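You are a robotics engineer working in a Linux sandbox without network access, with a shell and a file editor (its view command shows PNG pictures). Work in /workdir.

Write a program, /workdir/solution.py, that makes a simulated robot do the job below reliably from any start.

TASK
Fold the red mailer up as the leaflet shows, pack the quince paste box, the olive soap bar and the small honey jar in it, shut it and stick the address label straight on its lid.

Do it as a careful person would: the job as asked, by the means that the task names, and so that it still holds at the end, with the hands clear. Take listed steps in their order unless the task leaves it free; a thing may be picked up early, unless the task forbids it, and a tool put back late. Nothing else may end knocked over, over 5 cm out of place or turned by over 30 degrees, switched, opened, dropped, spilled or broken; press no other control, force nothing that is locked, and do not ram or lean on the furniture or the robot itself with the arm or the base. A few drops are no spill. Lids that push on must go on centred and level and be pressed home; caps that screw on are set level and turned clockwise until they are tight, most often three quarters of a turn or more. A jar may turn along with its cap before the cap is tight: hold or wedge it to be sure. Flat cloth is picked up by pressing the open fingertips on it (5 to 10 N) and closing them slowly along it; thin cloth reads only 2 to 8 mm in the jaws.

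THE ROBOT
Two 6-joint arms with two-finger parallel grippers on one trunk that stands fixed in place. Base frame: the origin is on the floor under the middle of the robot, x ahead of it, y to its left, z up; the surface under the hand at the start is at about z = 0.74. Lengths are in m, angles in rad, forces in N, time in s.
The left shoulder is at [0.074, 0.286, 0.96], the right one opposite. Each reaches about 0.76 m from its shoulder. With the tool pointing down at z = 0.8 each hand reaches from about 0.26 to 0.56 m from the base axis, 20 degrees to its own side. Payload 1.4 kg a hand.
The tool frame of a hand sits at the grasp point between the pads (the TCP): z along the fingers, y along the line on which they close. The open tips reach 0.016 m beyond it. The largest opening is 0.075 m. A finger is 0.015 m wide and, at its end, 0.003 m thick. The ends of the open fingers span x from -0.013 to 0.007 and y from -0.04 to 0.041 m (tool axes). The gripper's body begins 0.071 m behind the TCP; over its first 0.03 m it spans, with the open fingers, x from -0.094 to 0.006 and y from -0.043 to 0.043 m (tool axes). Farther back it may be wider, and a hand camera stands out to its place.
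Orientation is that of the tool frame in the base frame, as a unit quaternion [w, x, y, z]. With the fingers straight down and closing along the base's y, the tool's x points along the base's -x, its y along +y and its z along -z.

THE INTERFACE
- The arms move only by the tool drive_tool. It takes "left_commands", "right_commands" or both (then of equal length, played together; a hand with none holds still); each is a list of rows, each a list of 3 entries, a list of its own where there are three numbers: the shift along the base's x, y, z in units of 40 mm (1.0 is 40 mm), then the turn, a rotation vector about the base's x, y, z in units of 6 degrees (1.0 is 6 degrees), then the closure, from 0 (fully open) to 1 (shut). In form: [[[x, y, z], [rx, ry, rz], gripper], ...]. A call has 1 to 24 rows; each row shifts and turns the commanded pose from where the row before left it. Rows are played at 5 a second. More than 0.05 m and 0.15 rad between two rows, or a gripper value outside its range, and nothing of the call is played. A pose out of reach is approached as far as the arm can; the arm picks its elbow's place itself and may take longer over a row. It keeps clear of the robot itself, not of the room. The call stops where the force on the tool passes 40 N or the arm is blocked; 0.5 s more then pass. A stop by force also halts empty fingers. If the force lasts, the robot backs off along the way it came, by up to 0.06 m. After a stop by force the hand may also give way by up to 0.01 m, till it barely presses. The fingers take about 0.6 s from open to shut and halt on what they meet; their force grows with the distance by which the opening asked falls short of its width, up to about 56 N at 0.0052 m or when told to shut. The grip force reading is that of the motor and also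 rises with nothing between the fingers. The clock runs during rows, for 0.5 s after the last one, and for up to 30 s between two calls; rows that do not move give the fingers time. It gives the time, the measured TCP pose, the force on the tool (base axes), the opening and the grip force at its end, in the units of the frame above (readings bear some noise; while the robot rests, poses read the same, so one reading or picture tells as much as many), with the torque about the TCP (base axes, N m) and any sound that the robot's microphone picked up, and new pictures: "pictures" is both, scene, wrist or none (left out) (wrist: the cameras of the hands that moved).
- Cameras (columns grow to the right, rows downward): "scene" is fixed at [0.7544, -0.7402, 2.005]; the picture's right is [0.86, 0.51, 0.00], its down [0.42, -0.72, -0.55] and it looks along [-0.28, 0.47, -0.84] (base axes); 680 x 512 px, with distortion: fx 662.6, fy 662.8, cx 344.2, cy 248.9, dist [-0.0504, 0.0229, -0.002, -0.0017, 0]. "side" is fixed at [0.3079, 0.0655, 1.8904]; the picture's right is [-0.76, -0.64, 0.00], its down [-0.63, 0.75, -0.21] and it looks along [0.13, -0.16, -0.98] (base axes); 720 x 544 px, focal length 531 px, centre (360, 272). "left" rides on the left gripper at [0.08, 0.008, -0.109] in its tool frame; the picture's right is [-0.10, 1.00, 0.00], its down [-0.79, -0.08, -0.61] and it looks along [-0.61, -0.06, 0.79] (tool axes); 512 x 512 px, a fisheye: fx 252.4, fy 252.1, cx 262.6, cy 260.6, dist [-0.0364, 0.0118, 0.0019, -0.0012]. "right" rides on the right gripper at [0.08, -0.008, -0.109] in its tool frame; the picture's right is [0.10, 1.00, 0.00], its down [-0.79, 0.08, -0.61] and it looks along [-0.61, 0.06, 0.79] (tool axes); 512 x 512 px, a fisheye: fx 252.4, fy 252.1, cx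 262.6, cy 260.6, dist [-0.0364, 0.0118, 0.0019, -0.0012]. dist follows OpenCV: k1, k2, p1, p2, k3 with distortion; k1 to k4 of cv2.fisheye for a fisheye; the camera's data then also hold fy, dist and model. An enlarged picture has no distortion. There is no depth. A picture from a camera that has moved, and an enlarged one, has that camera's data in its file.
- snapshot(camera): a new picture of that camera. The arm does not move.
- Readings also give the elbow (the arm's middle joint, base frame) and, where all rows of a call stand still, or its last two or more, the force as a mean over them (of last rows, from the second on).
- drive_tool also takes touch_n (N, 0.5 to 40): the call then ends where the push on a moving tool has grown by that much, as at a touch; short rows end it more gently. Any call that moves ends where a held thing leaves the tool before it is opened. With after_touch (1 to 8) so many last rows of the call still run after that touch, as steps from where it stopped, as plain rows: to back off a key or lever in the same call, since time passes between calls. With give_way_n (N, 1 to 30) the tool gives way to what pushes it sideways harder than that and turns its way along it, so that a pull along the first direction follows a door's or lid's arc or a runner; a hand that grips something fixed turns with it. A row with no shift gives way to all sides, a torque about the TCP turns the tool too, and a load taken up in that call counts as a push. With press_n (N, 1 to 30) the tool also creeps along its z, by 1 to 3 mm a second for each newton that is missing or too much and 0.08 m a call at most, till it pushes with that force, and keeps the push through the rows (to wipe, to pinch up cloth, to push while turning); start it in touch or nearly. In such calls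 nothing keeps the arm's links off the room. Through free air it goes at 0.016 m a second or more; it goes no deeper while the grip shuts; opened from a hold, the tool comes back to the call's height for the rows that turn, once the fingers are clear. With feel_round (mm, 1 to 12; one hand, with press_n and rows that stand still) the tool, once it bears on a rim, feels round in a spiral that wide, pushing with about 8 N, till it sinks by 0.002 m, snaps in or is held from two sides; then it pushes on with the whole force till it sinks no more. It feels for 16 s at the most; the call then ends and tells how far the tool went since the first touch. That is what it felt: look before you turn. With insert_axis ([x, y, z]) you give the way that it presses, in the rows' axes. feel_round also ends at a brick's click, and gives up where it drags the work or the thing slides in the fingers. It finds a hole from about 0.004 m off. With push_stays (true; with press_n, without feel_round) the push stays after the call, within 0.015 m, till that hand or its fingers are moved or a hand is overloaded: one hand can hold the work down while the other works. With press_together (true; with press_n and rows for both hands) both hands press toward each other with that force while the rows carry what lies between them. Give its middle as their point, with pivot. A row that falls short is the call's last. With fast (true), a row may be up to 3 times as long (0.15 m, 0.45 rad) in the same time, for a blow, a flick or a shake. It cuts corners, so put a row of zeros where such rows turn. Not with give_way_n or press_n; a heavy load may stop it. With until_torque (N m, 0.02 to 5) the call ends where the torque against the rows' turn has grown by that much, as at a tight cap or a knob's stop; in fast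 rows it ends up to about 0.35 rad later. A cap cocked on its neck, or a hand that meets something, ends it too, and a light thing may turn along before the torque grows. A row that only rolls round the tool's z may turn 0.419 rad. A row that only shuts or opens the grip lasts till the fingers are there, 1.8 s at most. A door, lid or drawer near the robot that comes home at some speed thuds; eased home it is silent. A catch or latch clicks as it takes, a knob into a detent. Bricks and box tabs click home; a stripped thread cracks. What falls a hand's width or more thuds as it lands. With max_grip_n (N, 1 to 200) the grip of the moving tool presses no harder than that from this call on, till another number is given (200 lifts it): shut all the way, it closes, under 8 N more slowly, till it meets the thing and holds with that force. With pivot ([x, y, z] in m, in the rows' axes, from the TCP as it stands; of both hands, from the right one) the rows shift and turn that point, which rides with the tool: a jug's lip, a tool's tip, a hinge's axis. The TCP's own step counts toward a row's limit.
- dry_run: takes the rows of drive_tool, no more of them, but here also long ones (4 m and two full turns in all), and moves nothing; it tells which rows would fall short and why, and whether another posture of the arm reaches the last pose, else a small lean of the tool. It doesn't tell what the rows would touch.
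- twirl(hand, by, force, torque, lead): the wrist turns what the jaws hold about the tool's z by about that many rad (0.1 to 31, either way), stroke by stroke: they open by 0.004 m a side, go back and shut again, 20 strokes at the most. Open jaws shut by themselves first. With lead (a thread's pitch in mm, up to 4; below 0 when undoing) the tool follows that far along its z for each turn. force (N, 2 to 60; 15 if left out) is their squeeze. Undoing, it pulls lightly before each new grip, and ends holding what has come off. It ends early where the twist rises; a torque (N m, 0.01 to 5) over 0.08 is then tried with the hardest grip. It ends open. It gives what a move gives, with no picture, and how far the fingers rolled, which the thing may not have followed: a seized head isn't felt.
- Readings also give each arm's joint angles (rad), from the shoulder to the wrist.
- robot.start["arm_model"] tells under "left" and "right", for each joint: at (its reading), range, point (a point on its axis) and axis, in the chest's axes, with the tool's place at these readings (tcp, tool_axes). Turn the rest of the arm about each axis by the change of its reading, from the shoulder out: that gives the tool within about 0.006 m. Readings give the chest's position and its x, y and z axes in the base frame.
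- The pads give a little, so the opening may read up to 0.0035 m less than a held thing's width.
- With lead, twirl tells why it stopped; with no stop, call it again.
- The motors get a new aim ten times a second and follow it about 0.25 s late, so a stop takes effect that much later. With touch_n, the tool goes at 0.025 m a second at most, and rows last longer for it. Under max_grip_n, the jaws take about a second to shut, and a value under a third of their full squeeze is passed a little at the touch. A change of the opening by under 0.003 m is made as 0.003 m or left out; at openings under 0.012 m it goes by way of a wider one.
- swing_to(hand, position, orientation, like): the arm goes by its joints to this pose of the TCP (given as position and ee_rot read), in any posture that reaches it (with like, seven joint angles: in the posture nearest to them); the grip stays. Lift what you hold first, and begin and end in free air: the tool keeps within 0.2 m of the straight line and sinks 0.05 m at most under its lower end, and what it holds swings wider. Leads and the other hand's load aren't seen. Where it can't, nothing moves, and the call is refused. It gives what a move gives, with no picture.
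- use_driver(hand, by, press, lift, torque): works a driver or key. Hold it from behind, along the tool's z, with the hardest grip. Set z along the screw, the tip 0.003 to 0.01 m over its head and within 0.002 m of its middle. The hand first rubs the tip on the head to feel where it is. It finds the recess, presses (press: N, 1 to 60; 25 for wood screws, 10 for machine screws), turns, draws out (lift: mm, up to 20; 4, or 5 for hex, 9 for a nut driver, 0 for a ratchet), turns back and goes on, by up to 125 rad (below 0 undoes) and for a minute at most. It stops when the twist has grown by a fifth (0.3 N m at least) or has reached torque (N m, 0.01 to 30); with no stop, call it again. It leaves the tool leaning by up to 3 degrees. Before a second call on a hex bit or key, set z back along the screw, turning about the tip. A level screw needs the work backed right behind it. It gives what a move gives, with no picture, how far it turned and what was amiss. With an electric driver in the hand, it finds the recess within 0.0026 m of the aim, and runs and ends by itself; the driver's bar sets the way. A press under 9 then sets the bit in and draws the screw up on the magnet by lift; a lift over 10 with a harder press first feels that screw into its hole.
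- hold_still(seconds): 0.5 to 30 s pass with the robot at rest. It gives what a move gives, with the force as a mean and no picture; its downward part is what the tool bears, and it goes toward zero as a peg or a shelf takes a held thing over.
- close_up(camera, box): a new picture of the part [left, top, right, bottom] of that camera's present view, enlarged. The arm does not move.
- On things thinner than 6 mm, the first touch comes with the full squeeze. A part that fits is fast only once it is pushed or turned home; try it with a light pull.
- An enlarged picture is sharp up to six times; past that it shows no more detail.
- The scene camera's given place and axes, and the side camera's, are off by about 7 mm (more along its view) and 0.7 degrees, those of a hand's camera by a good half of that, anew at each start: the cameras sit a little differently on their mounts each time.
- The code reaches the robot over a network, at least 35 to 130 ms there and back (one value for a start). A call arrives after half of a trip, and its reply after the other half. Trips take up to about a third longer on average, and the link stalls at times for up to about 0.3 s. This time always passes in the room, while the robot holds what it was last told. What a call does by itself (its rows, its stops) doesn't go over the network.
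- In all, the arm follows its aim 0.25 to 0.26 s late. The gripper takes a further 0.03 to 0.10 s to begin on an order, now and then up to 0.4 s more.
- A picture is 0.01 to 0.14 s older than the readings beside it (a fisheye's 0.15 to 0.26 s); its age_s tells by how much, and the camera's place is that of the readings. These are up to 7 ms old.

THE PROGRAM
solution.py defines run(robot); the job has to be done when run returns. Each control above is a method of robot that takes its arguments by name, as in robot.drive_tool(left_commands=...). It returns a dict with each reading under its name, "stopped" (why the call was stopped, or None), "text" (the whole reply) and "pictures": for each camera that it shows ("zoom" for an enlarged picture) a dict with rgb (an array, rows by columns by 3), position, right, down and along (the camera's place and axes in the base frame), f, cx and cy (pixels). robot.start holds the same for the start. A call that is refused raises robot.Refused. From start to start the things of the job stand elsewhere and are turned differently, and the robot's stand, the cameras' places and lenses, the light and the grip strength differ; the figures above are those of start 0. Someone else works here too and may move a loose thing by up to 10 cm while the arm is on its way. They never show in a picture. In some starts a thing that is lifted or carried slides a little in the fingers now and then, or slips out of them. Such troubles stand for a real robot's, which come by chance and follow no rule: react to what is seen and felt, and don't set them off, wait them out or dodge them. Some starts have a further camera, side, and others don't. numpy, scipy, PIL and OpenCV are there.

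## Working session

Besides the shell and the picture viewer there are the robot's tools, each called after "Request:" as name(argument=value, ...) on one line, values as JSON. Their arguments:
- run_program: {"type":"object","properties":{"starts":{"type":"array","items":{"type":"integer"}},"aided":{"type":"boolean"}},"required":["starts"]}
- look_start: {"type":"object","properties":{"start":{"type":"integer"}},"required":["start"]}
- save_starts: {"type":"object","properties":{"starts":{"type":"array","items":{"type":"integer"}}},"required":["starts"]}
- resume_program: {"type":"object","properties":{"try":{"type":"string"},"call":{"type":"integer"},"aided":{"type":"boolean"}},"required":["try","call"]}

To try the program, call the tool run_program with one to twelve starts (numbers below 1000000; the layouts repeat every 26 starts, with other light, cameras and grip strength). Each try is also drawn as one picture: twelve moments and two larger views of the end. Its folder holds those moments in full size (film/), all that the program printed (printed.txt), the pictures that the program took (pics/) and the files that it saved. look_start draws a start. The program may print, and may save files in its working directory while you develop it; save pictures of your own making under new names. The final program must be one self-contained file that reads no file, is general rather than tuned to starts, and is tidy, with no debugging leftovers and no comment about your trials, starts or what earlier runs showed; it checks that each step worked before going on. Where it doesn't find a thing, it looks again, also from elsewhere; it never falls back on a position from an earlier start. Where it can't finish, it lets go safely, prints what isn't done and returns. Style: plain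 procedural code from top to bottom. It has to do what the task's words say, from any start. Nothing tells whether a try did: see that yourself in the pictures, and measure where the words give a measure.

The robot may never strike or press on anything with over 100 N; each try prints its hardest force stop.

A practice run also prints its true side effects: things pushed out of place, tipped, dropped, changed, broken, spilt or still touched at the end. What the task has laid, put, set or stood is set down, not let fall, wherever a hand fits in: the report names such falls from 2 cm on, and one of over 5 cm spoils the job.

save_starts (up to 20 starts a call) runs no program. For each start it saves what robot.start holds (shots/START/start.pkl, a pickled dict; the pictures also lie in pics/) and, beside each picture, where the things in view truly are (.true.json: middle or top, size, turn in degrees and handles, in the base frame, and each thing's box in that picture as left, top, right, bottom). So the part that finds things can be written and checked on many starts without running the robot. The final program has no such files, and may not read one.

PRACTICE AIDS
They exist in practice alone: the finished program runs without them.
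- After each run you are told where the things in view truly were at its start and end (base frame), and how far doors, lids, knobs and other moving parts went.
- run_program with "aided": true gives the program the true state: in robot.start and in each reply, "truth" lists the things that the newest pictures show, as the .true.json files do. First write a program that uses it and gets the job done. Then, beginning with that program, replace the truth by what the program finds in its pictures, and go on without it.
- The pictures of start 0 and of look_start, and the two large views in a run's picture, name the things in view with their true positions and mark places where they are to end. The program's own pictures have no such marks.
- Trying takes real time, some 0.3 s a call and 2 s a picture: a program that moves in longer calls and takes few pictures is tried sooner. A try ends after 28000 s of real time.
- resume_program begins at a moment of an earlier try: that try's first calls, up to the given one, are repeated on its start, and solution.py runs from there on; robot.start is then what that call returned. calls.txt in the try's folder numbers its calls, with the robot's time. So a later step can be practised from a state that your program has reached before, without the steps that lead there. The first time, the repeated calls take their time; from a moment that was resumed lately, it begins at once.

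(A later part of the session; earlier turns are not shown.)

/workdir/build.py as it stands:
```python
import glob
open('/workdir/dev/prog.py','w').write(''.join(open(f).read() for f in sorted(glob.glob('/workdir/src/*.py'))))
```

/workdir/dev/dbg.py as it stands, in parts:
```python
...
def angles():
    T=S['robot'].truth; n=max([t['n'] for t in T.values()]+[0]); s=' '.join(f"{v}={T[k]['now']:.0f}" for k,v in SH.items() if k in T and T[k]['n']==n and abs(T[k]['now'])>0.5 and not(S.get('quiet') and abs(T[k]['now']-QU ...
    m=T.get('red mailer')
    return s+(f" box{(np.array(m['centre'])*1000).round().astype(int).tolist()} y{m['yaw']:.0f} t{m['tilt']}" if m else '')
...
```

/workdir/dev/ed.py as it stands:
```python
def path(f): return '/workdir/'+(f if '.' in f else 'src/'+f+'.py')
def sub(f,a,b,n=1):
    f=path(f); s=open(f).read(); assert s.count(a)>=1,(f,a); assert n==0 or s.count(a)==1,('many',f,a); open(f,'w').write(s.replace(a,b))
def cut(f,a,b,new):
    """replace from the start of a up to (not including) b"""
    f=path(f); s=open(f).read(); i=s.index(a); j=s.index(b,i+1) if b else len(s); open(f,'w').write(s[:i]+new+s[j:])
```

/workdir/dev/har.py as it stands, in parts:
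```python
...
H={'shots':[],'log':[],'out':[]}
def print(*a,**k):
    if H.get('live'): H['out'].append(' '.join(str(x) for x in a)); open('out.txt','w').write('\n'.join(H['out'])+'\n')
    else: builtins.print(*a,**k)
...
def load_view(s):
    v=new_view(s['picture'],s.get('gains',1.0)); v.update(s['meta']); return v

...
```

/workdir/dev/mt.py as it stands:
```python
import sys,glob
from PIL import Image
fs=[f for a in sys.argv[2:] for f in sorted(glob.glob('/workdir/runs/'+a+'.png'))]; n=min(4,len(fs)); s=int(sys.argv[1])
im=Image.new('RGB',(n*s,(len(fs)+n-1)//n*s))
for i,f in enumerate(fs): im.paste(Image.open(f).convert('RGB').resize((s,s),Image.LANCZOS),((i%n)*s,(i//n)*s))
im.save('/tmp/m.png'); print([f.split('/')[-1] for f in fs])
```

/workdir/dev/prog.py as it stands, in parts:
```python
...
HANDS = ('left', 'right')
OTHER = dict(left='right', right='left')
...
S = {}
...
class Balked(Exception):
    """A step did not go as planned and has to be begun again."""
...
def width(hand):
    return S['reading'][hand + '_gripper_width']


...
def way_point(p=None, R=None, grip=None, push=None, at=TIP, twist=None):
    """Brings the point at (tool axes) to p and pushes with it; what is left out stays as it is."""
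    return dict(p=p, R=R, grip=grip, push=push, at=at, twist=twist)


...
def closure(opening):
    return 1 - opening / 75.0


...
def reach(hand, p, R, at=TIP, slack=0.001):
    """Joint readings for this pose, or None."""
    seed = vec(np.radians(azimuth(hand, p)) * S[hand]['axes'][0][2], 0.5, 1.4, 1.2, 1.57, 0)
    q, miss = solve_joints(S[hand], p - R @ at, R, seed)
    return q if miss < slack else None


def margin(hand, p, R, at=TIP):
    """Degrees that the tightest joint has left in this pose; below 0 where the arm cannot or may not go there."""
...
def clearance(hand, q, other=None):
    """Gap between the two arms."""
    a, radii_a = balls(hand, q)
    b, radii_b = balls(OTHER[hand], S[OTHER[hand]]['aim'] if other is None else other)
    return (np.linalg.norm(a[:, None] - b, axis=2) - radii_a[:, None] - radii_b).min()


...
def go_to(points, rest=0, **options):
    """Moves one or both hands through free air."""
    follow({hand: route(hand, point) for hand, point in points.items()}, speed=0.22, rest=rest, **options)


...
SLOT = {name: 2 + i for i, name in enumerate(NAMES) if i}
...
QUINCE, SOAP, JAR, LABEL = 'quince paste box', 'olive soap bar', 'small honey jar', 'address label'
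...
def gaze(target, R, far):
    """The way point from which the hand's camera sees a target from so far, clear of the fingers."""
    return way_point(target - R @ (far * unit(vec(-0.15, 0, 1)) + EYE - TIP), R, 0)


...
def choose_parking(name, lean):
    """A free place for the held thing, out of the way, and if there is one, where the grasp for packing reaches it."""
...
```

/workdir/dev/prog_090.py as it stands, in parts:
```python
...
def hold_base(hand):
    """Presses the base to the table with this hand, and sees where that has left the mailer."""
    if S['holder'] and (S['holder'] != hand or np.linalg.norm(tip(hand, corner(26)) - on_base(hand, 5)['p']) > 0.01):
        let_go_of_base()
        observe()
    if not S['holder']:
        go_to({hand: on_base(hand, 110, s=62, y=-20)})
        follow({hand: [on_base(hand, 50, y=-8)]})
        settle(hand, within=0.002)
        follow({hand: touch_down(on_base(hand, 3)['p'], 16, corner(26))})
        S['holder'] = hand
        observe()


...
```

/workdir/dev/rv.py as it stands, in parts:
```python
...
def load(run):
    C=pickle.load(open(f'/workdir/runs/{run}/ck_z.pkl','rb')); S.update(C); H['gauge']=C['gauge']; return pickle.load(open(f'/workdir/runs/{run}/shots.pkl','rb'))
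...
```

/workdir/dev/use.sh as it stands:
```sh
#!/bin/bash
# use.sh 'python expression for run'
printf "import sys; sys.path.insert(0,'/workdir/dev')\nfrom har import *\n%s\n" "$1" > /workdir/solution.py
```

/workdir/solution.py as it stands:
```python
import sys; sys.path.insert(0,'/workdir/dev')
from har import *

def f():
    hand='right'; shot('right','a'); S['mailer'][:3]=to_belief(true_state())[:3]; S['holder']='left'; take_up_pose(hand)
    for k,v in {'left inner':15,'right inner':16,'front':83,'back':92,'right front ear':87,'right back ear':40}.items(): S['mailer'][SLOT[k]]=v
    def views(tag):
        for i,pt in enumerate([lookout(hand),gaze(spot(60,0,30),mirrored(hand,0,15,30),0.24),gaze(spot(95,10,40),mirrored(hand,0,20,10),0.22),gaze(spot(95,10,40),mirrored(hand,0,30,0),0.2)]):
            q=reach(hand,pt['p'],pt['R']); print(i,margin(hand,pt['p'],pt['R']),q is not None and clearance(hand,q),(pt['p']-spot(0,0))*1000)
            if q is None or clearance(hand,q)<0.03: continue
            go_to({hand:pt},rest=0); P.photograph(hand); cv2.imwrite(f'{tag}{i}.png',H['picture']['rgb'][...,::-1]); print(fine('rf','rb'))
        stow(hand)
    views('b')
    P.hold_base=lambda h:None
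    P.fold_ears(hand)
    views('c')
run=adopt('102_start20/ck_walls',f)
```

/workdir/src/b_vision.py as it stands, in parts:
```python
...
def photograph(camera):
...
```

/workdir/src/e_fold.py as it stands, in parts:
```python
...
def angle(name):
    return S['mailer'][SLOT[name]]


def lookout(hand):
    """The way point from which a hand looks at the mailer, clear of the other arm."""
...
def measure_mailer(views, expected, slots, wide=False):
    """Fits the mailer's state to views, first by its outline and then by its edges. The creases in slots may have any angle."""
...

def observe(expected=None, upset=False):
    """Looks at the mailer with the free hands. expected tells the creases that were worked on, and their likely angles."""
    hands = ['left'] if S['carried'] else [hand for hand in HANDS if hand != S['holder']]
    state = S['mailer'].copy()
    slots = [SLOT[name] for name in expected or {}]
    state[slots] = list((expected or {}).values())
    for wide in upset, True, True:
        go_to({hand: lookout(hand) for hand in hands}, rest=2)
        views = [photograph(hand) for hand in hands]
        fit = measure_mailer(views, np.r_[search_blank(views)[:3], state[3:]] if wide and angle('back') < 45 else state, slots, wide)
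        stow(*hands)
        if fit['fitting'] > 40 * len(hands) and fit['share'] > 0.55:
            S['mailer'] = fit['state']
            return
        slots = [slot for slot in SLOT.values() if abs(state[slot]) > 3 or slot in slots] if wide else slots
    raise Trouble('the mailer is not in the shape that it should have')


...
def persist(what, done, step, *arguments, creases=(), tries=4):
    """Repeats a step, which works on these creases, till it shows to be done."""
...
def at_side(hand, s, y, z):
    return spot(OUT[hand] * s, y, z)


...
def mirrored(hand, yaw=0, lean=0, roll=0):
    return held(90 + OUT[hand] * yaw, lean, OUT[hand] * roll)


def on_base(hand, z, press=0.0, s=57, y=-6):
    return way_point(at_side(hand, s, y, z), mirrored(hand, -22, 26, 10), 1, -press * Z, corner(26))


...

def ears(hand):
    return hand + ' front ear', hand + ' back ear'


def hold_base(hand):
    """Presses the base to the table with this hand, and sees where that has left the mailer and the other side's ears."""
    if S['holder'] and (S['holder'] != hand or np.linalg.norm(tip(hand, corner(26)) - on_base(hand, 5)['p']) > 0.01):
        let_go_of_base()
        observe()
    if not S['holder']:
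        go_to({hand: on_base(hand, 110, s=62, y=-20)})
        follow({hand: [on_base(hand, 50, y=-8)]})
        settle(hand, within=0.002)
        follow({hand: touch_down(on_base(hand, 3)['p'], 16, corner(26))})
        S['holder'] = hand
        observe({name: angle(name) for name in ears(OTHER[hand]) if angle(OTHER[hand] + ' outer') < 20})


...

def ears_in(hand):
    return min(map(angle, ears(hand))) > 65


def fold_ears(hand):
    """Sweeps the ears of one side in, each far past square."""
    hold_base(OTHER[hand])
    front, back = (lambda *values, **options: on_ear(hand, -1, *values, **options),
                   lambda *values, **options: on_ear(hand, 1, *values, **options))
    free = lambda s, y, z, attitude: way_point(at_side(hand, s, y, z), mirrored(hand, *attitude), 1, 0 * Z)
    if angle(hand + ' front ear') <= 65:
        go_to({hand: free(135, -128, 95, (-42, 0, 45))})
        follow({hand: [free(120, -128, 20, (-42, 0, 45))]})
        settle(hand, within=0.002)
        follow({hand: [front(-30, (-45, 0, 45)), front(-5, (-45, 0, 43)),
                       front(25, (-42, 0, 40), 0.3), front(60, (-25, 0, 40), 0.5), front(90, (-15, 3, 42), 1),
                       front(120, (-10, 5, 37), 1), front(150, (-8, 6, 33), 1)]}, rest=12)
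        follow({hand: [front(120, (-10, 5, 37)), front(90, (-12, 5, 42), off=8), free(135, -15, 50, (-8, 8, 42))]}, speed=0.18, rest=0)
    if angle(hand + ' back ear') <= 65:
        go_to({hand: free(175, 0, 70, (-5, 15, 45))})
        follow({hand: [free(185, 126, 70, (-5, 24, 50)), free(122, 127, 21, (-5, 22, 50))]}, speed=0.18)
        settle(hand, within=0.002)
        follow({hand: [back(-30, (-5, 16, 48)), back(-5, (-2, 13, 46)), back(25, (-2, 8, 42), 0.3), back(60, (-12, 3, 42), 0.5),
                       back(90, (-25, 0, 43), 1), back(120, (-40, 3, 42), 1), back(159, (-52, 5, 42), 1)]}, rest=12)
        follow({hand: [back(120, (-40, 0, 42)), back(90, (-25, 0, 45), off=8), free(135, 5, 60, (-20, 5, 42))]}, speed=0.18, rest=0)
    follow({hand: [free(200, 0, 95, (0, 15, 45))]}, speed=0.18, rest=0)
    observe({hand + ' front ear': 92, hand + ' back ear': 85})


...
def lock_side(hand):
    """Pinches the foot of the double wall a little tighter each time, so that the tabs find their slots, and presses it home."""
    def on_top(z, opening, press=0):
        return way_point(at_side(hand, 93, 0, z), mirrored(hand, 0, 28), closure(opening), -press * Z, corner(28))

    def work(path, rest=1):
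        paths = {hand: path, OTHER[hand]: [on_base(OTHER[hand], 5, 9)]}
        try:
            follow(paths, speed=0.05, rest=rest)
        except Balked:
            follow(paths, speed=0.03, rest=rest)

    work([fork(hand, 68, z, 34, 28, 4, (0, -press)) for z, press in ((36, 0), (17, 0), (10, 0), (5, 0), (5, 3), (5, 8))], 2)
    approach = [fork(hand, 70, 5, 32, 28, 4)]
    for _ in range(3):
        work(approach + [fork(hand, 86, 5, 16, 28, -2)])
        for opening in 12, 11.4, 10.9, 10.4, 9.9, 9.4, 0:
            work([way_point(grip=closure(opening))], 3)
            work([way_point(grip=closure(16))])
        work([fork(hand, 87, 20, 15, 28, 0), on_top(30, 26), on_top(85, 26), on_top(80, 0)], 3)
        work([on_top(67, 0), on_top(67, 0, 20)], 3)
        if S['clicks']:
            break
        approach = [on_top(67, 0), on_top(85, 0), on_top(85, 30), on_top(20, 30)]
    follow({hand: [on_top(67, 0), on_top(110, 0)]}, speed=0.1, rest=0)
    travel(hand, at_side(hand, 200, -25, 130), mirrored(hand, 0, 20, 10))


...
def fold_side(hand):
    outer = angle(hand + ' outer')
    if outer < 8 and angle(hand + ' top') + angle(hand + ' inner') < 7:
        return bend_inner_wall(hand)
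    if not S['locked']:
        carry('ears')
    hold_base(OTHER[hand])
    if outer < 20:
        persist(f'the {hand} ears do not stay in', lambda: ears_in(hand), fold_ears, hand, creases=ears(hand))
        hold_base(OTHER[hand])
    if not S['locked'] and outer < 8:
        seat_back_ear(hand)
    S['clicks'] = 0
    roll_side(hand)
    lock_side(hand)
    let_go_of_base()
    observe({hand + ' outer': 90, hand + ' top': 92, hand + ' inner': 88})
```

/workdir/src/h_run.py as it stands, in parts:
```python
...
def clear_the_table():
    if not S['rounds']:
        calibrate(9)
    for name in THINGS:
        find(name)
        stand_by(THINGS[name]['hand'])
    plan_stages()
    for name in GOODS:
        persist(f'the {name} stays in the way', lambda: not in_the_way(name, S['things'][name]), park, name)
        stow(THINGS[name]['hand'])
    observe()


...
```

```bash
cd /workdir; cat runs/108_start20/out.txt; python3 dev/lg.py 108_start20 0 100 rf,rb,F,B | grep fold_ears; python3 dev/mt.py 400 '108_start20/b?' '108_start20/c?'
```

```text
0 24.68536271046702 0.10112015138014444 [ -39.  -127.6  273.2]
rf=87.2 rb=nan
1 57.96034633494101 0.12103459440393684 [  15.2 -121.2  136.1]
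rf=87.2 rb=40.8
2 43.03367903863964 0.08932897087777801 [  24.1 -113.4  144.1]
rf=87.2 rb=40.8
3 49.74078877780052 0.048711270455152 [ 17.9 -95.  130.9]
rf=87.2 rb=40.8
30 fold_ears n210 0.91 e(3 0 0.1)  [464 74 -90] F=83 B=82 lf=-42 rf=87 lb=-43 LI=15 lid=-8
0 24.3122335460709 0.10140769709396133 [ -39.  -127.5  273.2]
rf=87.3 rb=nan
1 57.3361296103432 0.12210762227048023 [  15.5 -121.2  136.1]
rf=87.3 rb=84.3
2 42.574906543323 0.09073545146296731 [  24.3 -113.3  144.1]
rf=87.3 rb=84.3
3 49.4717895186376 0.05019878670037367 [ 18.1 -95.  130.9]
rf=87.3 rb=84.3
== ck z call 48 t=567.1 real=86
19 fold_ears r(179 -5 63)e(5 -5 -6)w0 
20 fold_ears r(115 126 20)e(-4 -1 0)w0 
21 fold_ears r(119 131 24)e(-3 3 2)w0 
22 fold_ears r(122 126 18)e(1 -1 -4)w0 
23 fold_ears r(122 128 21)e(-0 0 -1)w0 
24 fold_ears r(61 43 26)e(-0 1 0)w0 B=82 rb=149
25 fold_ears rb=150
26 fold_ears r(133 13 64)e(-2 7 4)w0 rb=84
27 fold_ears r(201 8 96)e(1 7 1)w0 
['b0.png', 'b1.png', 'b2.png', 'b3.png', 'c0.png', 'c1.png', 'c2.png', 'c3.png']
```

View /tmp/m.png

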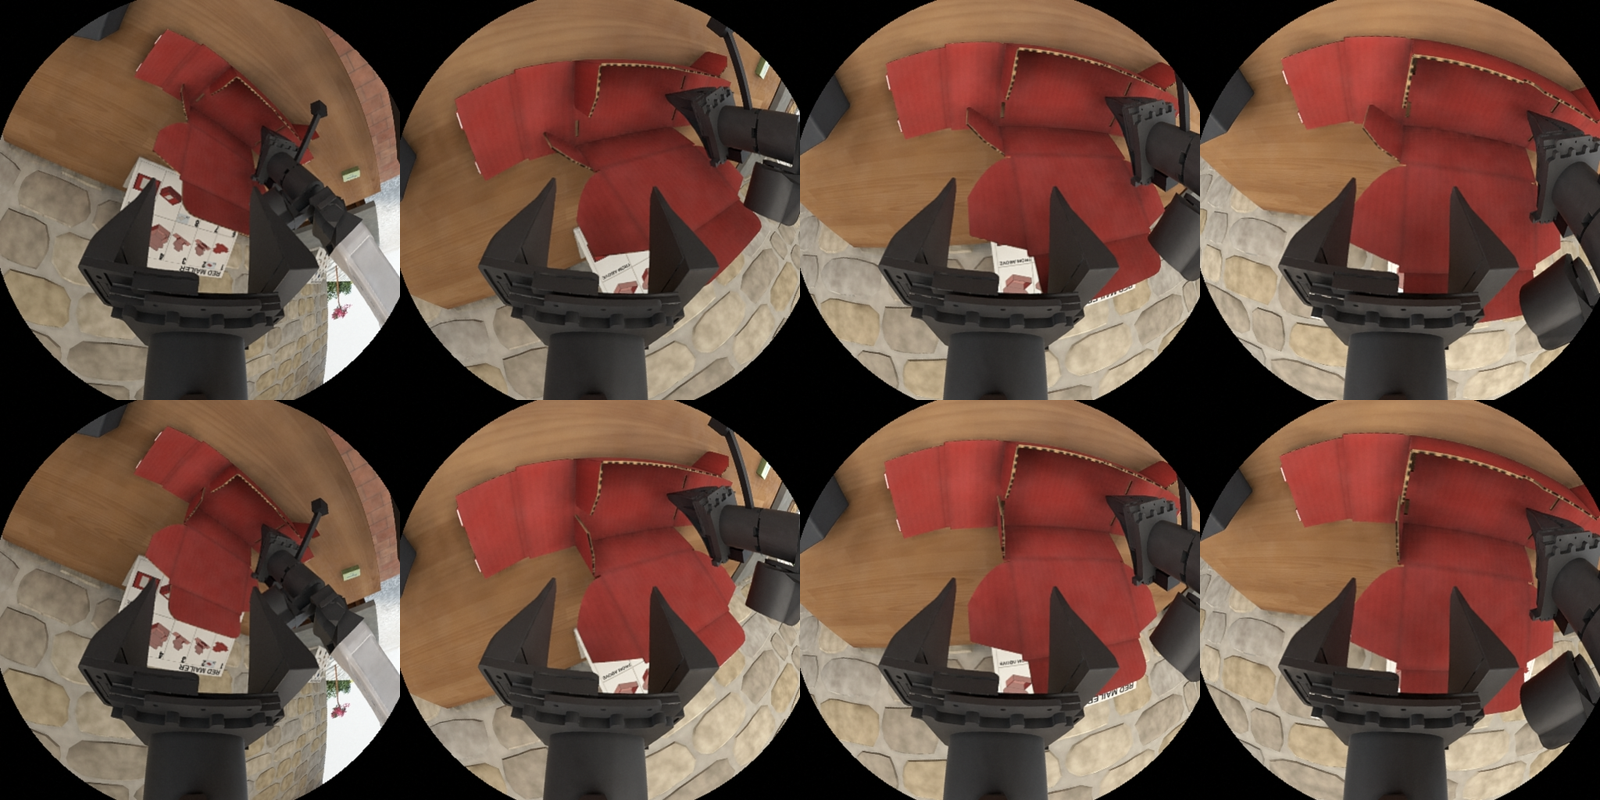

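```bash
cd /workdir; cat > /tmp/a.py <<'E'
import sys,pickle,glob; sys.path.insert(0,'/workdir/dev')
from har import *
import importlib, prog
C=pickle.load(open('/workdir/runs/108_start20/ck_z.pkl','rb')); S.update(C); H['gauge']=C['gauge']
sh=pickle.load(open('/workdir/runs/108_start20/shots.pkl','rb')); V=[load_view(s) for s in sh]; print([s['n'] for s in sh])
sl=[SLOT[k] for k in ears('right')]
for base in 0,5:
    for ids in [0],[1],[2],[3],[0,2]:
      for B in 92,82:
        x=sh[base]['belief'].copy(); x[sl]=92,85; x[SLOT['back']]=B
        fit=measure_mailer([V[base+i] for i in ids],x,sl)
        print(base,ids,fit['state'][sl],fit['state'][SLOT['back']].round(),fit['fitting'],round(fit['share'],2),[fit['panels'][k] for k in ears('right')])
print('others')
for d in sorted(glob.glob('/workdir/runs/102_*')):
    for s in pickle.load(open(d+'/shots.pkl','rb')):
        if 'asked' in s and s['asked'][0]==1:
            h=s['camera']; sl=[SLOT[k] for k in ears(h)]; x=s['asked'][1]
            if abs(x[SLOT[h+' outer']])>20: continue
            fit=measure_mailer([load_view(s)],x,sl); print(d[-8:],s['n'],h,s['true'][sl],fit['state'][sl],[fit['panels'][k] for k in ears(h)])
E
python3 /tmp/a.py
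```

```text
[5, 9, 13, 17, 30, 35, 39, 43, 47]
0 [0] [87.  77.2] 92.0 190 0.85 [(12, 12), (4, 17)]
0 [0] [87.1 77. ] 91.0 190 0.84 [(12, 12), (3, 17)]
0 [1] [87.9 41.8] 93.0 215 0.95 [(12, 12), (14, 14)]
0 [1] [87.9 42. ] 93.0 215 0.95 [(12, 12), (14, 14)]
0 [2] [87.4 41.9] 91.0 204 0.94 [(15, 15), (10, 10)]
0 [2] [87.6 42.3] 90.0 199 0.93 [(12, 13), (11, 11)]
0 [3] [92.  41.4] 90.0 197 0.9 [(0, 0), (9, 9)]
0 [3] [92.  42.1] 89.0 200 0.9 [(0, 0), (10, 10)]
0 [0, 2] [87.  42.2] 91.0 380 0.9 [(30, 30), (18, 19)]
0 [0, 2] [87.2 43. ] 91.0 377 0.9 [(25, 26), (15, 19)]
5 [0] [86.5 85.3] 84.0 214 0.92 [(13, 14), (14, 18)]
5 [0] [86.7 85.1] 83.0 215 0.92 [(12, 13), (14, 20)]
5 [1] [87.  84.9] 83.0 224 0.87 [(16, 17), (13, 22)]
5 [1] [87.1 85. ] 83.0 222 0.86 [(16, 17), (13, 22)]
5 [2] [87.3 85. ] 84.0 194 0.9 [(17, 17), (0, 0)]
5 [2] [87.4 85. ] 83.0 196 0.91 [(16, 17), (0, 0)]
5 [3] [92. 83.] 85.0 206 0.93 [(0, 0), (0, 0)]
5 [3] [92. 85.] 85.0 208 0.92 [(0, 0), (0, 0)]
5 [0, 2] [87.2 85.5] 84.0 408 0.91 [(28, 30), (13, 19)]
5 [0, 2] [87.3 85.6] 83.0 409 0.91 [(28, 29), (13, 19)]
others
_start20 288 right [-42.7   nan] [ -1.7 -44.3] [(8, 17), (21, 21)]
_start20 307 right [91.1  nan] [90.4 87.6] [(10, 10), (14, 18)]
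_start20 321 left [-42.7   nan] [-43.3 -43.8] [(18, 21), (22, 22)]
_start20 341 left [93.9  nan] [95.2 82.6] [(15, 17), (14, 19)]
_start20 367 left [93.8  nan] [94.8 82.2] [(9, 9), (13, 17)]
_start20 435 right [90.7  nan] [89. 87.] [(9, 9), (15, 17)]
tart2009 343 right [-43.1   nan] [ -1.2 -44.8] [(9, 18), (22, 22)]
tart2009 359 right [91.2  nan] [90.7 89.8] [(11, 11), (14, 18)]
tart2009 373 left [-43.  nan] [-43.1 -44.3] [(18, 21), (22, 22)]
tart2009 391 left [93.6  nan] [94.2 85.3] [(13, 14), (18, 22)]
tart2009 415 left [93.5  nan] [95.1 85.3] [(8, 9), (18, 21)]
tart2009 470 right [91. nan] [89.4 89.2] [(9, 9), (15, 17)]
_start22 299 right [-42.7   nan] [ -1.5 -44.3] [(8, 17), (21, 21)]
_start22 313 right [90.9  nan] [90.1 87.6] [(11, 11), (14, 18)]
_start22 326 left [-44.2   nan] [ -0.4 -43.7] [(8, 19), (22, 22)]
_start22 345 left [95.4  nan] [96.7 83.4] [(11, 11), (16, 22)]
_start22 369 left [95.3  nan] [96.1 83.1] [(9, 9), (11, 20)]
_start22 424 right [90.6  nan] [89.2 87.1] [(9, 9), (12, 17)]
tart3016 303 right [nan nan] [ -1.9 -43.5] [(8, 17), (21, 21)]
tart3016 319 right [90.7  nan] [89.7 91.1] [(11, 11), (11, 17)]
tart3016 333 left [-42.3   nan] [-42.5 -44.5] [(18, 21), (22, 22)]
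tart3016 350 left [94.6  nan] [94.4 84.3] [(16, 16), (17, 22)]
tart3016 376 left [94.5  nan] [95.  84.1] [(9, 9), (17, 21)]
tart3016 448 right [90.4  nan] [88.7 90.4] [(9, 9), (14, 17)]
```

```bash
cd /workdir; cat > dev/locks2.py <<'E'
import sys,pickle,re,glob
for pre in sys.argv[1:]:
  for d in sorted(glob.glob(f'/workdir/runs/{pre}*')):
    try: LL=pickle.load(open(d+'/log.pkl','rb'))
    except Exception: continue
    A={}; seq=[]
    for l in LL+[(0,'x',0,0,'[0 0 0] ',0,0,0)]:
        m=re.match(r'\[(.*)\] ?(.*)',l[4])
        if not m: continue
        A.update({k:v for k,v in (a.split('=') for a in m[2].split()) if v!='nan'})
        if l[1].startswith('work'): seq.append((l[0],dict(A),l[3]))
        elif seq:
            h=max(('left','right'),key=lambda h:seq[0][2][h][1]); c=h[0].upper(); a=seq[0][1]; out=[]
            for s in seq[1:]:
                w=s[2][h][1]*1000
                if w<13: out.append(f"{w:.1f}:{s[1].get(c+'T')}")
            print(d[-11:].replace('_start',':'),seq[0][0],c,*(f'{k}={a.get(k)}' for k in('F','B')),*out); seq=[]
E
python3 dev/locks2.py 102
```

```text
102:20 387 L F=90 B=88 12.2:79 12.5:80 11.6:81 10.6:82 10.6:82 9.9:83 12.9:84 8.6:84 0.0:84 0.0:85
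102:20 449 R F=90 B=88 11.2:69 11.6:69 11.6:69 10.9:69 10.6:69 9.6:71 9.6:71 8.6:76 0.0:76 0.0:91
2:2009 435 L F=90 B=89 11.6:69 11.2:69 11.6:69 11.2:69 10.8:69 10.0:75 10.0:78 8.4:78 0.0:78 0.0:94
2:2009 484 R F=90 B=89 12.4:69 12.4:69 11.2:69 11.2:69 10.0:75 8.8:76 9.6:78 9.6:78 8.8:78 0.0:78 0.0:91
102:22 389 L F=90 B=88 11.4:70 11.4:69 11.5:69 11.4:69 11.0:69 10.9:69 9.1:75 8.6:76 0.0:77 0.0:94
102:22 438 R F=89 B=88 11.5:70 11.5:70 12.0:70 11.8:70 11.5:69 11.0:69 10.2:76 9.8:78 8.6:78 0.0:78 0.0:90
2:3016 396 L F=90 B=89 12.8:77 12.8:78 11.0:79 11.2:79 10.4:80 9.6:81 9.0:82 8.6:82 0.0:82 0.0:82
2:3016 465 R F=90 B=89 12.0:80 12.0:80 11.0:81 11.0:81 10.4:82 10.2:84 9.6:84 8.6:84 0.0:84 0.0:90
```

```bash
cd /workdir; cat > /tmp/e.py <<'E'
import sys; sys.path.insert(0,'/workdir/dev')
from ed import *
sub('e_fold',"and sees where that has left the mailer and the other side's ears.","and sees where that has left the mailer.")
sub('e_fold',"        observe({name: angle(name) for name in ears(OTHER[hand]) if angle(OTHER[hand] + ' outer') < 20})\n","        observe()\n")
sub('e_fold','''def ears(hand):
    return hand + ' front ear', hand + ' back ear'


''','')
sub('e_fold','''def ears_in(hand):
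    return min(map(angle, ears(hand))) > 65
''','''def ears(hand):
    return hand + ' front ear', hand + ' back ear'


def ears_in(hand):
    return min(map(angle, ears(hand))) > 65


def look_at_ears(hand):
    """Measures a side's ears, also from over them: from the side alone, one that stands out is red on red."""
    observe(dict(zip(ears(hand), (92, 85))), closer={hand: gaze(at_side(hand, 95, 10, 40), mirrored(hand, 0, 20, 12), 0.22)})
''')
sub('e_fold',"    observe({hand + ' front ear': 92, hand + ' back ear': 85})\n","    look_at_ears(hand)\n")
sub('e_fold','''def observe(expected=None, upset=False):
    """Looks at the mailer with the free hands. expected tells the creases that were worked on, and their likely angles."""
''','''def observe(expected=None, upset=False, closer=None):
    """Looks at the mailer with the free hands. expected tells the creases that were worked on, and their likely angles."""
''')
sub('e_fold','''        go_to({hand: lookout(hand) for hand in hands}, rest=2)
        views = [photograph(hand) for hand in hands]
''','''        views = []
        for points in [closer] * bool(closer) + [{hand: lookout(hand) for hand in hands}]:
            go_to(points)
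            views += [photograph(hand) for hand in points]
''')
sub('e_fold','''    if outer < 20:
        persist(''','''    if outer < 20:
        look_at_ears(hand)
        persist(''')
sub('e_fold','''            work([way_point(grip=closure(opening))], 3)
''','''            work([way_point(grip=closure(opening))], 3)
            if width(hand) < 0.006:
                raise Balked('the side wall is not in the fingers')
''')
for f in 'c_flat','d_goods','f_shut','g_label':
    s=open(path(f)).read()
    import re
    print(f,[l.strip()[:110] for l in s.split('\n') if 'rest=2' in l and ('go_to' in l)])
E
python3 /tmp/e.py
```

```text
c_flat ['go_to({camera: gaze(vec(0.43, -0.05 * OUT[camera], TABLE), down(40 * OUT[camera], 25), 0.45)}, rest=2)', 'go_to({hand: point}, rest=2)']
d_goods ['go_to({hand: point}, rest=2)', 'go_to({hand: grasp_point(name, vec(*place[:2], yaw), lean, 60)}, rest=2)']
f_shut ["go_to({'left': gaze(spot(0, -20), attitude, 0.28)}, rest=2)"]
g_label ["go_to({'left': gaze(spot(0, 15, LID_TOP), held(50, 20, -10), 0.24)}, rest=2)"]
```

```bash
cd /workdir; python3 - <<'E'
import sys; sys.path.insert(0,'/workdir/dev')
from ed import *
sub('e_fold',"            go_to(points)\n","            go_to(points, rest=2)\n")
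E
python3 build.py; cat > /tmp/a.py <<'E'
import sys,pickle,glob; sys.path.insert(0,'/workdir/dev')
from har import *
C=pickle.load(open('/workdir/runs/108_start20/ck_z.pkl','rb')); S.update(C)
for hand in HANDS:
    out=[]
    for x in 0.45,0.48:
      for y in 0.02,0.12,0.21:
        for yaw in -97,-83:
            S['mailer'][:3]=x,y,yaw; b=on_base(OTHER[hand],5); qb=reach(OTHER[hand],b['p'],b['R'],b['at'])
            pt=gaze(at_side(hand, 95, 10, 40), mirrored(hand, 0, 20, 12), 0.22); q=reach(hand,pt['p'],pt['R'])
            out.append((round(margin(hand,pt['p'],pt['R'])),None if q is None or qb is None else round(1000*clearance(hand,q,qb))))
    print(hand,out)
C=pickle.load(open('/workdir/runs/102_start24/ck_z.pkl','rb')); S.update(C); S['edges']=dict(left=0.53,right=.6); t=time.time(); print(choose_parking(SOAP,15)*[1000,1000,1],time.time()-t);  S['edges']['left']=.7; print(choose_parking(SOAP,15)*[1000,1000,1])
E
python3 /tmp/a.py; dev/use.sh "run=staged('label')"
```

```text
left [(44, 91), (49, 95), (43, 91), (50, 93), (39, 91), (47, 91), (39, 92), (46, 96), (39, 91), (47, 93), (35, None), (44, None)]
right [(52, 97), (47, 92), (45, 103), (40, 96), (32, 111), (12, 103), (49, 98), (43, 93), (41, 104), (34, 97), (21, 111), (-1, None)]
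[550. 460.   0.] 1.2867975234985352
[500. 560.   0.]
```

```bash
cd /workdir; python3 - <<'E'
import sys; sys.path.insert(0,'/workdir/dev')
from ed import *
sub('e_fold',"""    observe(dict(zip(ears(hand), (92, 85))), closer={hand: gaze(at_side(hand, 95, 10, 40), mirrored(hand, 0, 20, 12), 0.22)})
""","""    points = [gaze(at_side(hand, 95, 10, 40), mirrored(hand, 0, lean, 12), 0.22) for lean in (20, 30)]
    point = max(points, key=lambda point: min(10, margin(hand, point['p'], point['R'])))
    observe(dict(zip(ears(hand), (92, 85))), closer={hand: point})
""")
E
python3 build.py; python3 -c "
import sys; sys.path.insert(0,'dev'); import har"; python3 -m pyflakes dev/prog.py 2>&1 | head
```

```text
python3.13: No module named pyflakes
```

Request:
run_program(starts=[46,47,48,49,50,51,27,29,31,32,33,34], aided=true)

```text
start 46: the program ran to its end; ended at 1476 s after 857 calls; force stops 0; side effects: none; picture: runs/109_start46/film.png
truly, at the start (base frame, m): red mailer middle [0.464, 0.197, 0.741], turned -4.0 degrees; quince paste box middle [0.536, 0.538, 0.749], turned -88.0 degrees; red mailer inside top [0.465, 0.201, 0.743], turned -4.0 degrees; olive soap bar middle [0.331, 0.478, 0.749], turned -9.0 degrees; small honey jar middle [0.308, -0.157, 0.759], turned 63.0 degrees; address label middle [0.372, -0.303, 0.815], turned -81.0 degrees; red mailer left front ear middle [0.336, 0.114, 0.741], turned to -0.0 degrees (shut 90.0, open 0.0); red mailer left wall top middle [0.3, 0.209, 0.741], turned to 0.0 degrees (shut 90.0, open 0.0); red mailer left back ear middle [0.349, 0.297, 0.741], turned to 0.0 degrees (shut 90.0, open 0.0); red mailer left inner wall middle [0.266, 0.211, 0.741], turned to 0.0 degrees (shut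 90.0, open 0.0); red mailer left outer wall middle [0.335, 0.206, 0.741], turned to 0.0 degrees (shut 90.0, open 0.0); red mailer left lid wing middle [0.367, 0.39, 0.741], turned to 0.0 degrees (shut 90.0, open 0.0); red mailer front wall middle [0.458, 0.104, 0.741], turned to 0.0 degrees (shut 90.0, open 0.0); red mailer back wall middle [0.471, 0.29, 0.741], turned to -0.0 degrees (shut 90.0, open 0.0); label feeder middle [0.412, -0.296, 0.777], turned -81.0 degrees; red mailer lid middle [0.477, 0.381, 0.741], turned to -0.0 degrees (shut 90.0, open 0.0)
truly, at the end (base frame, m): red mailer middle [0.426, 0.024, 0.741], turned -91.0 degrees; quince paste box middle [0.431, 0.068, 0.752], turned -180.0 degrees; red mailer inside top [0.43, 0.024, 0.743], turned -91.0 degrees; olive soap bar middle [0.407, -0.001, 0.752], turned -91.0 degrees; small honey jar middle [0.458, -0.018, 0.762], turned 60.0 degrees; address label middle [0.433, 0.022, 0.805], turned -91.0 degrees; label feeder middle [0.411, -0.296, 0.777], turned -81.0 degrees; red mailer left wall top middle [0.427, 0.119, 0.804], turned to 94.1 degrees (shut 90.0, open 0.0); red mailer left front ear middle [0.393, 0.119, 0.772], turned to 89.5 degrees (shut 90.0, open 0.0); red mailer left outer wall middle [0.427, 0.122, 0.773], turned to 89.6 degrees (shut 90.0, open 0.0); red mailer left lid wing middle [0.428, 0.111, 0.779], turned to 89.0 degrees (shut 90.0, open 0.0); red mailer left inner wall middle [0.427, 0.115, 0.773], turned to 85.2 degrees (shut 90.0, open 0.0); red mailer left back ear middle [0.461, 0.118, 0.771], turned to 89.6 degrees (shut 90.0, open 0.0); red mailer right wall top middle [0.425, -0.071, 0.804], turned to 93.6 degrees (shut 90.0, open 0.0); red mailer right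 front ear middle [0.39, -0.071, 0.772], turned to 89.5 degrees (shut 90.0, open 0.0); red mailer right outer wall middle [0.425, -0.075, 0.773], turned to 89.6 degrees (shut 90.0, open 0.0)
truly, parts that move: red mailer left front ear turns from 90 (shut) to 0 (open) degrees: -0 at the start, -78.4 to 158.7 on the way, 89.5 at the end; red mailer left wall top turns from 90 (shut) to 0 (open) degrees: 0 at the start, -0.6 to 99.3 on the way, 94.1 at the end; red mailer left back ear turns from 90 (shut) to 0 (open) degrees: 0 at the start, -78.2 to 148 on the way, 89.6 at the end; red mailer left inner wall turns from 90 (shut) to 0 (open) degrees: 0 at the start, 0 to 110.4 on the way, 85.2 at the end; red mailer left outer wall turns from 90 (shut) to 0 (open) degrees: 0 at the start, -0.1 to 90.4 on the way, 89.6 at the end; red mailer left lid wing turns from 90 (shut) to 0 (open) degrees: 0 at the start, 0 to 130.3 on the way, 89 at the end; red mailer front wall turns from 90 (shut) to 0 (open) degrees: 0 at the start, 0 to 161.1 on the way, 89.4 at the end; red mailer back wall turns from 90 (shut) to 0 (open) degrees: -0 at the start, -0.1 to 161 on the way, 90.7 at the end
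done label

start 47: the program ran to its end; ended at 1592 s after 916 calls; force stops 0; side effects: none; picture: runs/109_start47/film.png
truly, at the start (base frame, m): red mailer middle [0.416, -0.025, 0.741], turned -87.0 degrees; quince paste box middle [0.412, 0.32, 0.749], turned -41.0 degrees; red mailer inside top [0.42, -0.025, 0.743], turned -87.0 degrees; olive soap bar middle [0.59, 0.289, 0.749], turned -151.0 degrees; small honey jar middle [0.656, -0.328, 0.759], turned 67.0 degrees; address label middle [0.513, -0.482, 0.815], turned -71.0 degrees; red mailer left front ear middle [0.319, 0.093, 0.741], turned to -0.0 degrees (shut 90.0, open 0.0); red mailer left outer wall middle [0.41, 0.105, 0.741], turned to 0.0 degrees (shut 90.0, open 0.0); red mailer left wall top middle [0.408, 0.14, 0.741], turned to 0.0 degrees (shut 90.0, open 0.0); red mailer left inner wall middle [0.407, 0.174, 0.741], turned to 0.0 degrees (shut 90.0, open 0.0); red mailer front wall middle [0.323, -0.029, 0.741], turned to 0.0 degrees (shut 90.0, open 0.0); red mailer left back ear middle [0.502, 0.102, 0.741], turned to 0.0 degrees (shut 90.0, open 0.0); label feeder middle [0.551, -0.469, 0.777], turned -71.0 degrees; red mailer back wall middle [0.509, -0.02, 0.741], turned to -0.0 degrees (shut 90.0, open 0.0); red mailer right front ear middle [0.33, -0.151, 0.741], turned to -0.0 degrees (shut 90.0, open 0.0); red mailer left lid wing middle [0.596, 0.094, 0.741], turned to 0.0 degrees (shut 90.0, open 0.0)
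truly, at the end (base frame, m): red mailer middle [0.44, 0.021, 0.741], turned -54.0 degrees; quince paste box middle [0.415, 0.058, 0.752], turned 38.0 degrees; red mailer inside top [0.443, 0.023, 0.743], turned -54.0 degrees; olive soap bar middle [0.441, -0.013, 0.752], turned 127.0 degrees; small honey jar middle [0.49, 0.005, 0.762], turned 91.0 degrees; address label middle [0.444, 0.021, 0.804], turned -53.0 degrees; red mailer left wall top middle [0.383, 0.097, 0.804], turned to 93.8 degrees (shut 90.0, open 0.0); red mailer left back ear middle [0.41, 0.117, 0.771], turned to 89.6 degrees (shut 90.0, open 0.0); red mailer left outer wall middle [0.381, 0.1, 0.773], turned to 89.6 degrees (shut 90.0, open 0.0); red mailer left lid wing middle [0.388, 0.092, 0.779], turned to 89.0 degrees (shut 90.0, open 0.0); red mailer left inner wall middle [0.385, 0.094, 0.773], turned to 85.5 degrees (shut 90.0, open 0.0); red mailer left front ear middle [0.356, 0.077, 0.772], turned to 89.6 degrees (shut 90.0, open 0.0); red mailer right front ear middle [0.468, -0.076, 0.772], turned to 89.5 degrees (shut 90.0, open 0.0); label feeder middle [0.551, -0.468, 0.777], turned -71.0 degrees; red mailer right wall top middle [0.496, -0.056, 0.804], turned to 94.1 degrees (shut 90.0, open 0.0); red mailer lid middle [0.44, 0.021, 0.802], turned to 91.5 degrees (shut 90.0, open 0.0)
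truly, parts that move: red mailer left front ear turns from 90 (shut) to 0 (open) degrees: -0 at the start, -77.2 to 166.7 on the way, 89.6 at the end; red mailer left outer wall turns from 90 (shut) to 0 (open) degrees: 0 at the start, -0.5 to 90.5 on the way, 89.6 at the end; red mailer left wall top turns from 90 (shut) to 0 (open) degrees: 0 at the start, -0.6 to 99.4 on the way, 93.8 at the end; red mailer left inner wall turns from 90 (shut) to 0 (open) degrees: 0 at the start, -0.8 to 111.5 on the way, 85.5 at the end; red mailer front wall turns from 90 (shut) to 0 (open) degrees: 0 at the start, 0 to 160.7 on the way, 89.4 at the end; red mailer left back ear turns from 90 (shut) to 0 (open) degrees: 0 at the start, -78.4 to 148.4 on the way, 89.6 at the end; red mailer back wall turns from 90 (shut) to 0 (open) degrees: -0 at the start, -0 to 161.1 on the way, 90.7 at the end; red mailer right front ear turns from 90 (shut) to 0 (open) degrees: -0 at the start, -75.6 to 163.7 on the way, 89.5 at the end
done label

start 48: the program ran to its end; ended at 1721 s after 1040 calls; force stops 0; side effects: none; picture: runs/109_start48/film.png
truly, at the start (base frame, m): red mailer middle [0.451, 0.062, 0.741], turned -69.0 degrees; quince paste box middle [0.499, 0.503, 0.749], turned 10.0 degrees; red mailer inside top [0.455, 0.064, 0.743], turned -69.0 degrees; olive soap bar middle [0.663, 0.361, 0.749], turned -19.0 degrees; small honey jar middle [0.398, -0.28, 0.759], turned 123.0 degrees; address label middle [0.685, -0.336, 0.815], turned -76.0 degrees; red mailer left inner wall middle [0.38, 0.248, 0.741], turned to 0.0 degrees (shut 90.0, open 0.0); red mailer left wall top middle [0.392, 0.216, 0.741], turned to 0.0 degrees (shut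 90.0, open 0.0); red mailer left outer wall middle [0.405, 0.184, 0.741], turned to 0.0 degrees (shut 90.0, open 0.0); red mailer right front ear middle [0.409, -0.085, 0.741], turned to -0.0 degrees (shut 90.0, open 0.0); red mailer left front ear middle [0.322, 0.144, 0.741], turned to -0.0 degrees (shut 90.0, open 0.0); red mailer left back ear middle [0.493, 0.209, 0.741], turned to 0.0 degrees (shut 90.0, open 0.0); red mailer front wall middle [0.365, 0.029, 0.741], turned to 0.0 degrees (shut 90.0, open 0.0); red mailer right outer wall middle [0.498, -0.059, 0.741], turned to 0.0 degrees (shut 90.0, open 0.0); red mailer right wall top middle [0.51, -0.092, 0.741], turned to 0.0 degrees (shut 90.0, open 0.0); red mailer right inner wall middle [0.523, -0.124, 0.741], turned to 0.0 degrees (shut 90.0, open 0.0)
truly, at the end (base frame, m): red mailer middle [0.433, 0.021, 0.741], turned -86.0 degrees; quince paste box middle [0.43, 0.064, 0.752], turned 4.0 degrees; red mailer inside top [0.437, 0.022, 0.743], turned -86.0 degrees; olive soap bar middle [0.417, -0.005, 0.752], turned -85.0 degrees; small honey jar middle [0.468, -0.017, 0.762], turned 126.0 degrees; address label middle [0.65, -0.344, 0.779], turned -77.0 degrees; red mailer left wall top middle [0.427, 0.116, 0.804], turned to 94.2 degrees (shut 90.0, open 0.0); red mailer left front ear middle [0.392, 0.114, 0.772], turned to 89.7 degrees (shut 90.0, open 0.0); red mailer left outer wall middle [0.426, 0.12, 0.773], turned to 89.6 degrees (shut 90.0, open 0.0); red mailer left lid wing middle [0.428, 0.109, 0.779], turned to 89.0 degrees (shut 90.0, open 0.0); red mailer left inner wall middle [0.427, 0.113, 0.773], turned to 85.1 degrees (shut 90.0, open 0.0); red mailer left back ear middle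 [0.46, 0.119, 0.771], turned to 89.6 degrees (shut 90.0, open 0.0); red mailer right wall top middle [0.44, -0.074, 0.804], turned to 94.2 degrees (shut 90.0, open 0.0); red mailer right outer wall middle [0.44, -0.077, 0.773], turned to 89.6 degrees (shut 90.0, open 0.0); red mailer right inner wall middle [0.44, -0.07, 0.773], turned to 85.2 degrees (shut 90.0, open 0.0); red mailer right lid wing middle [0.44, -0.066, 0.779], turned to 89.0 degrees (shut 90.0, open 0.0)
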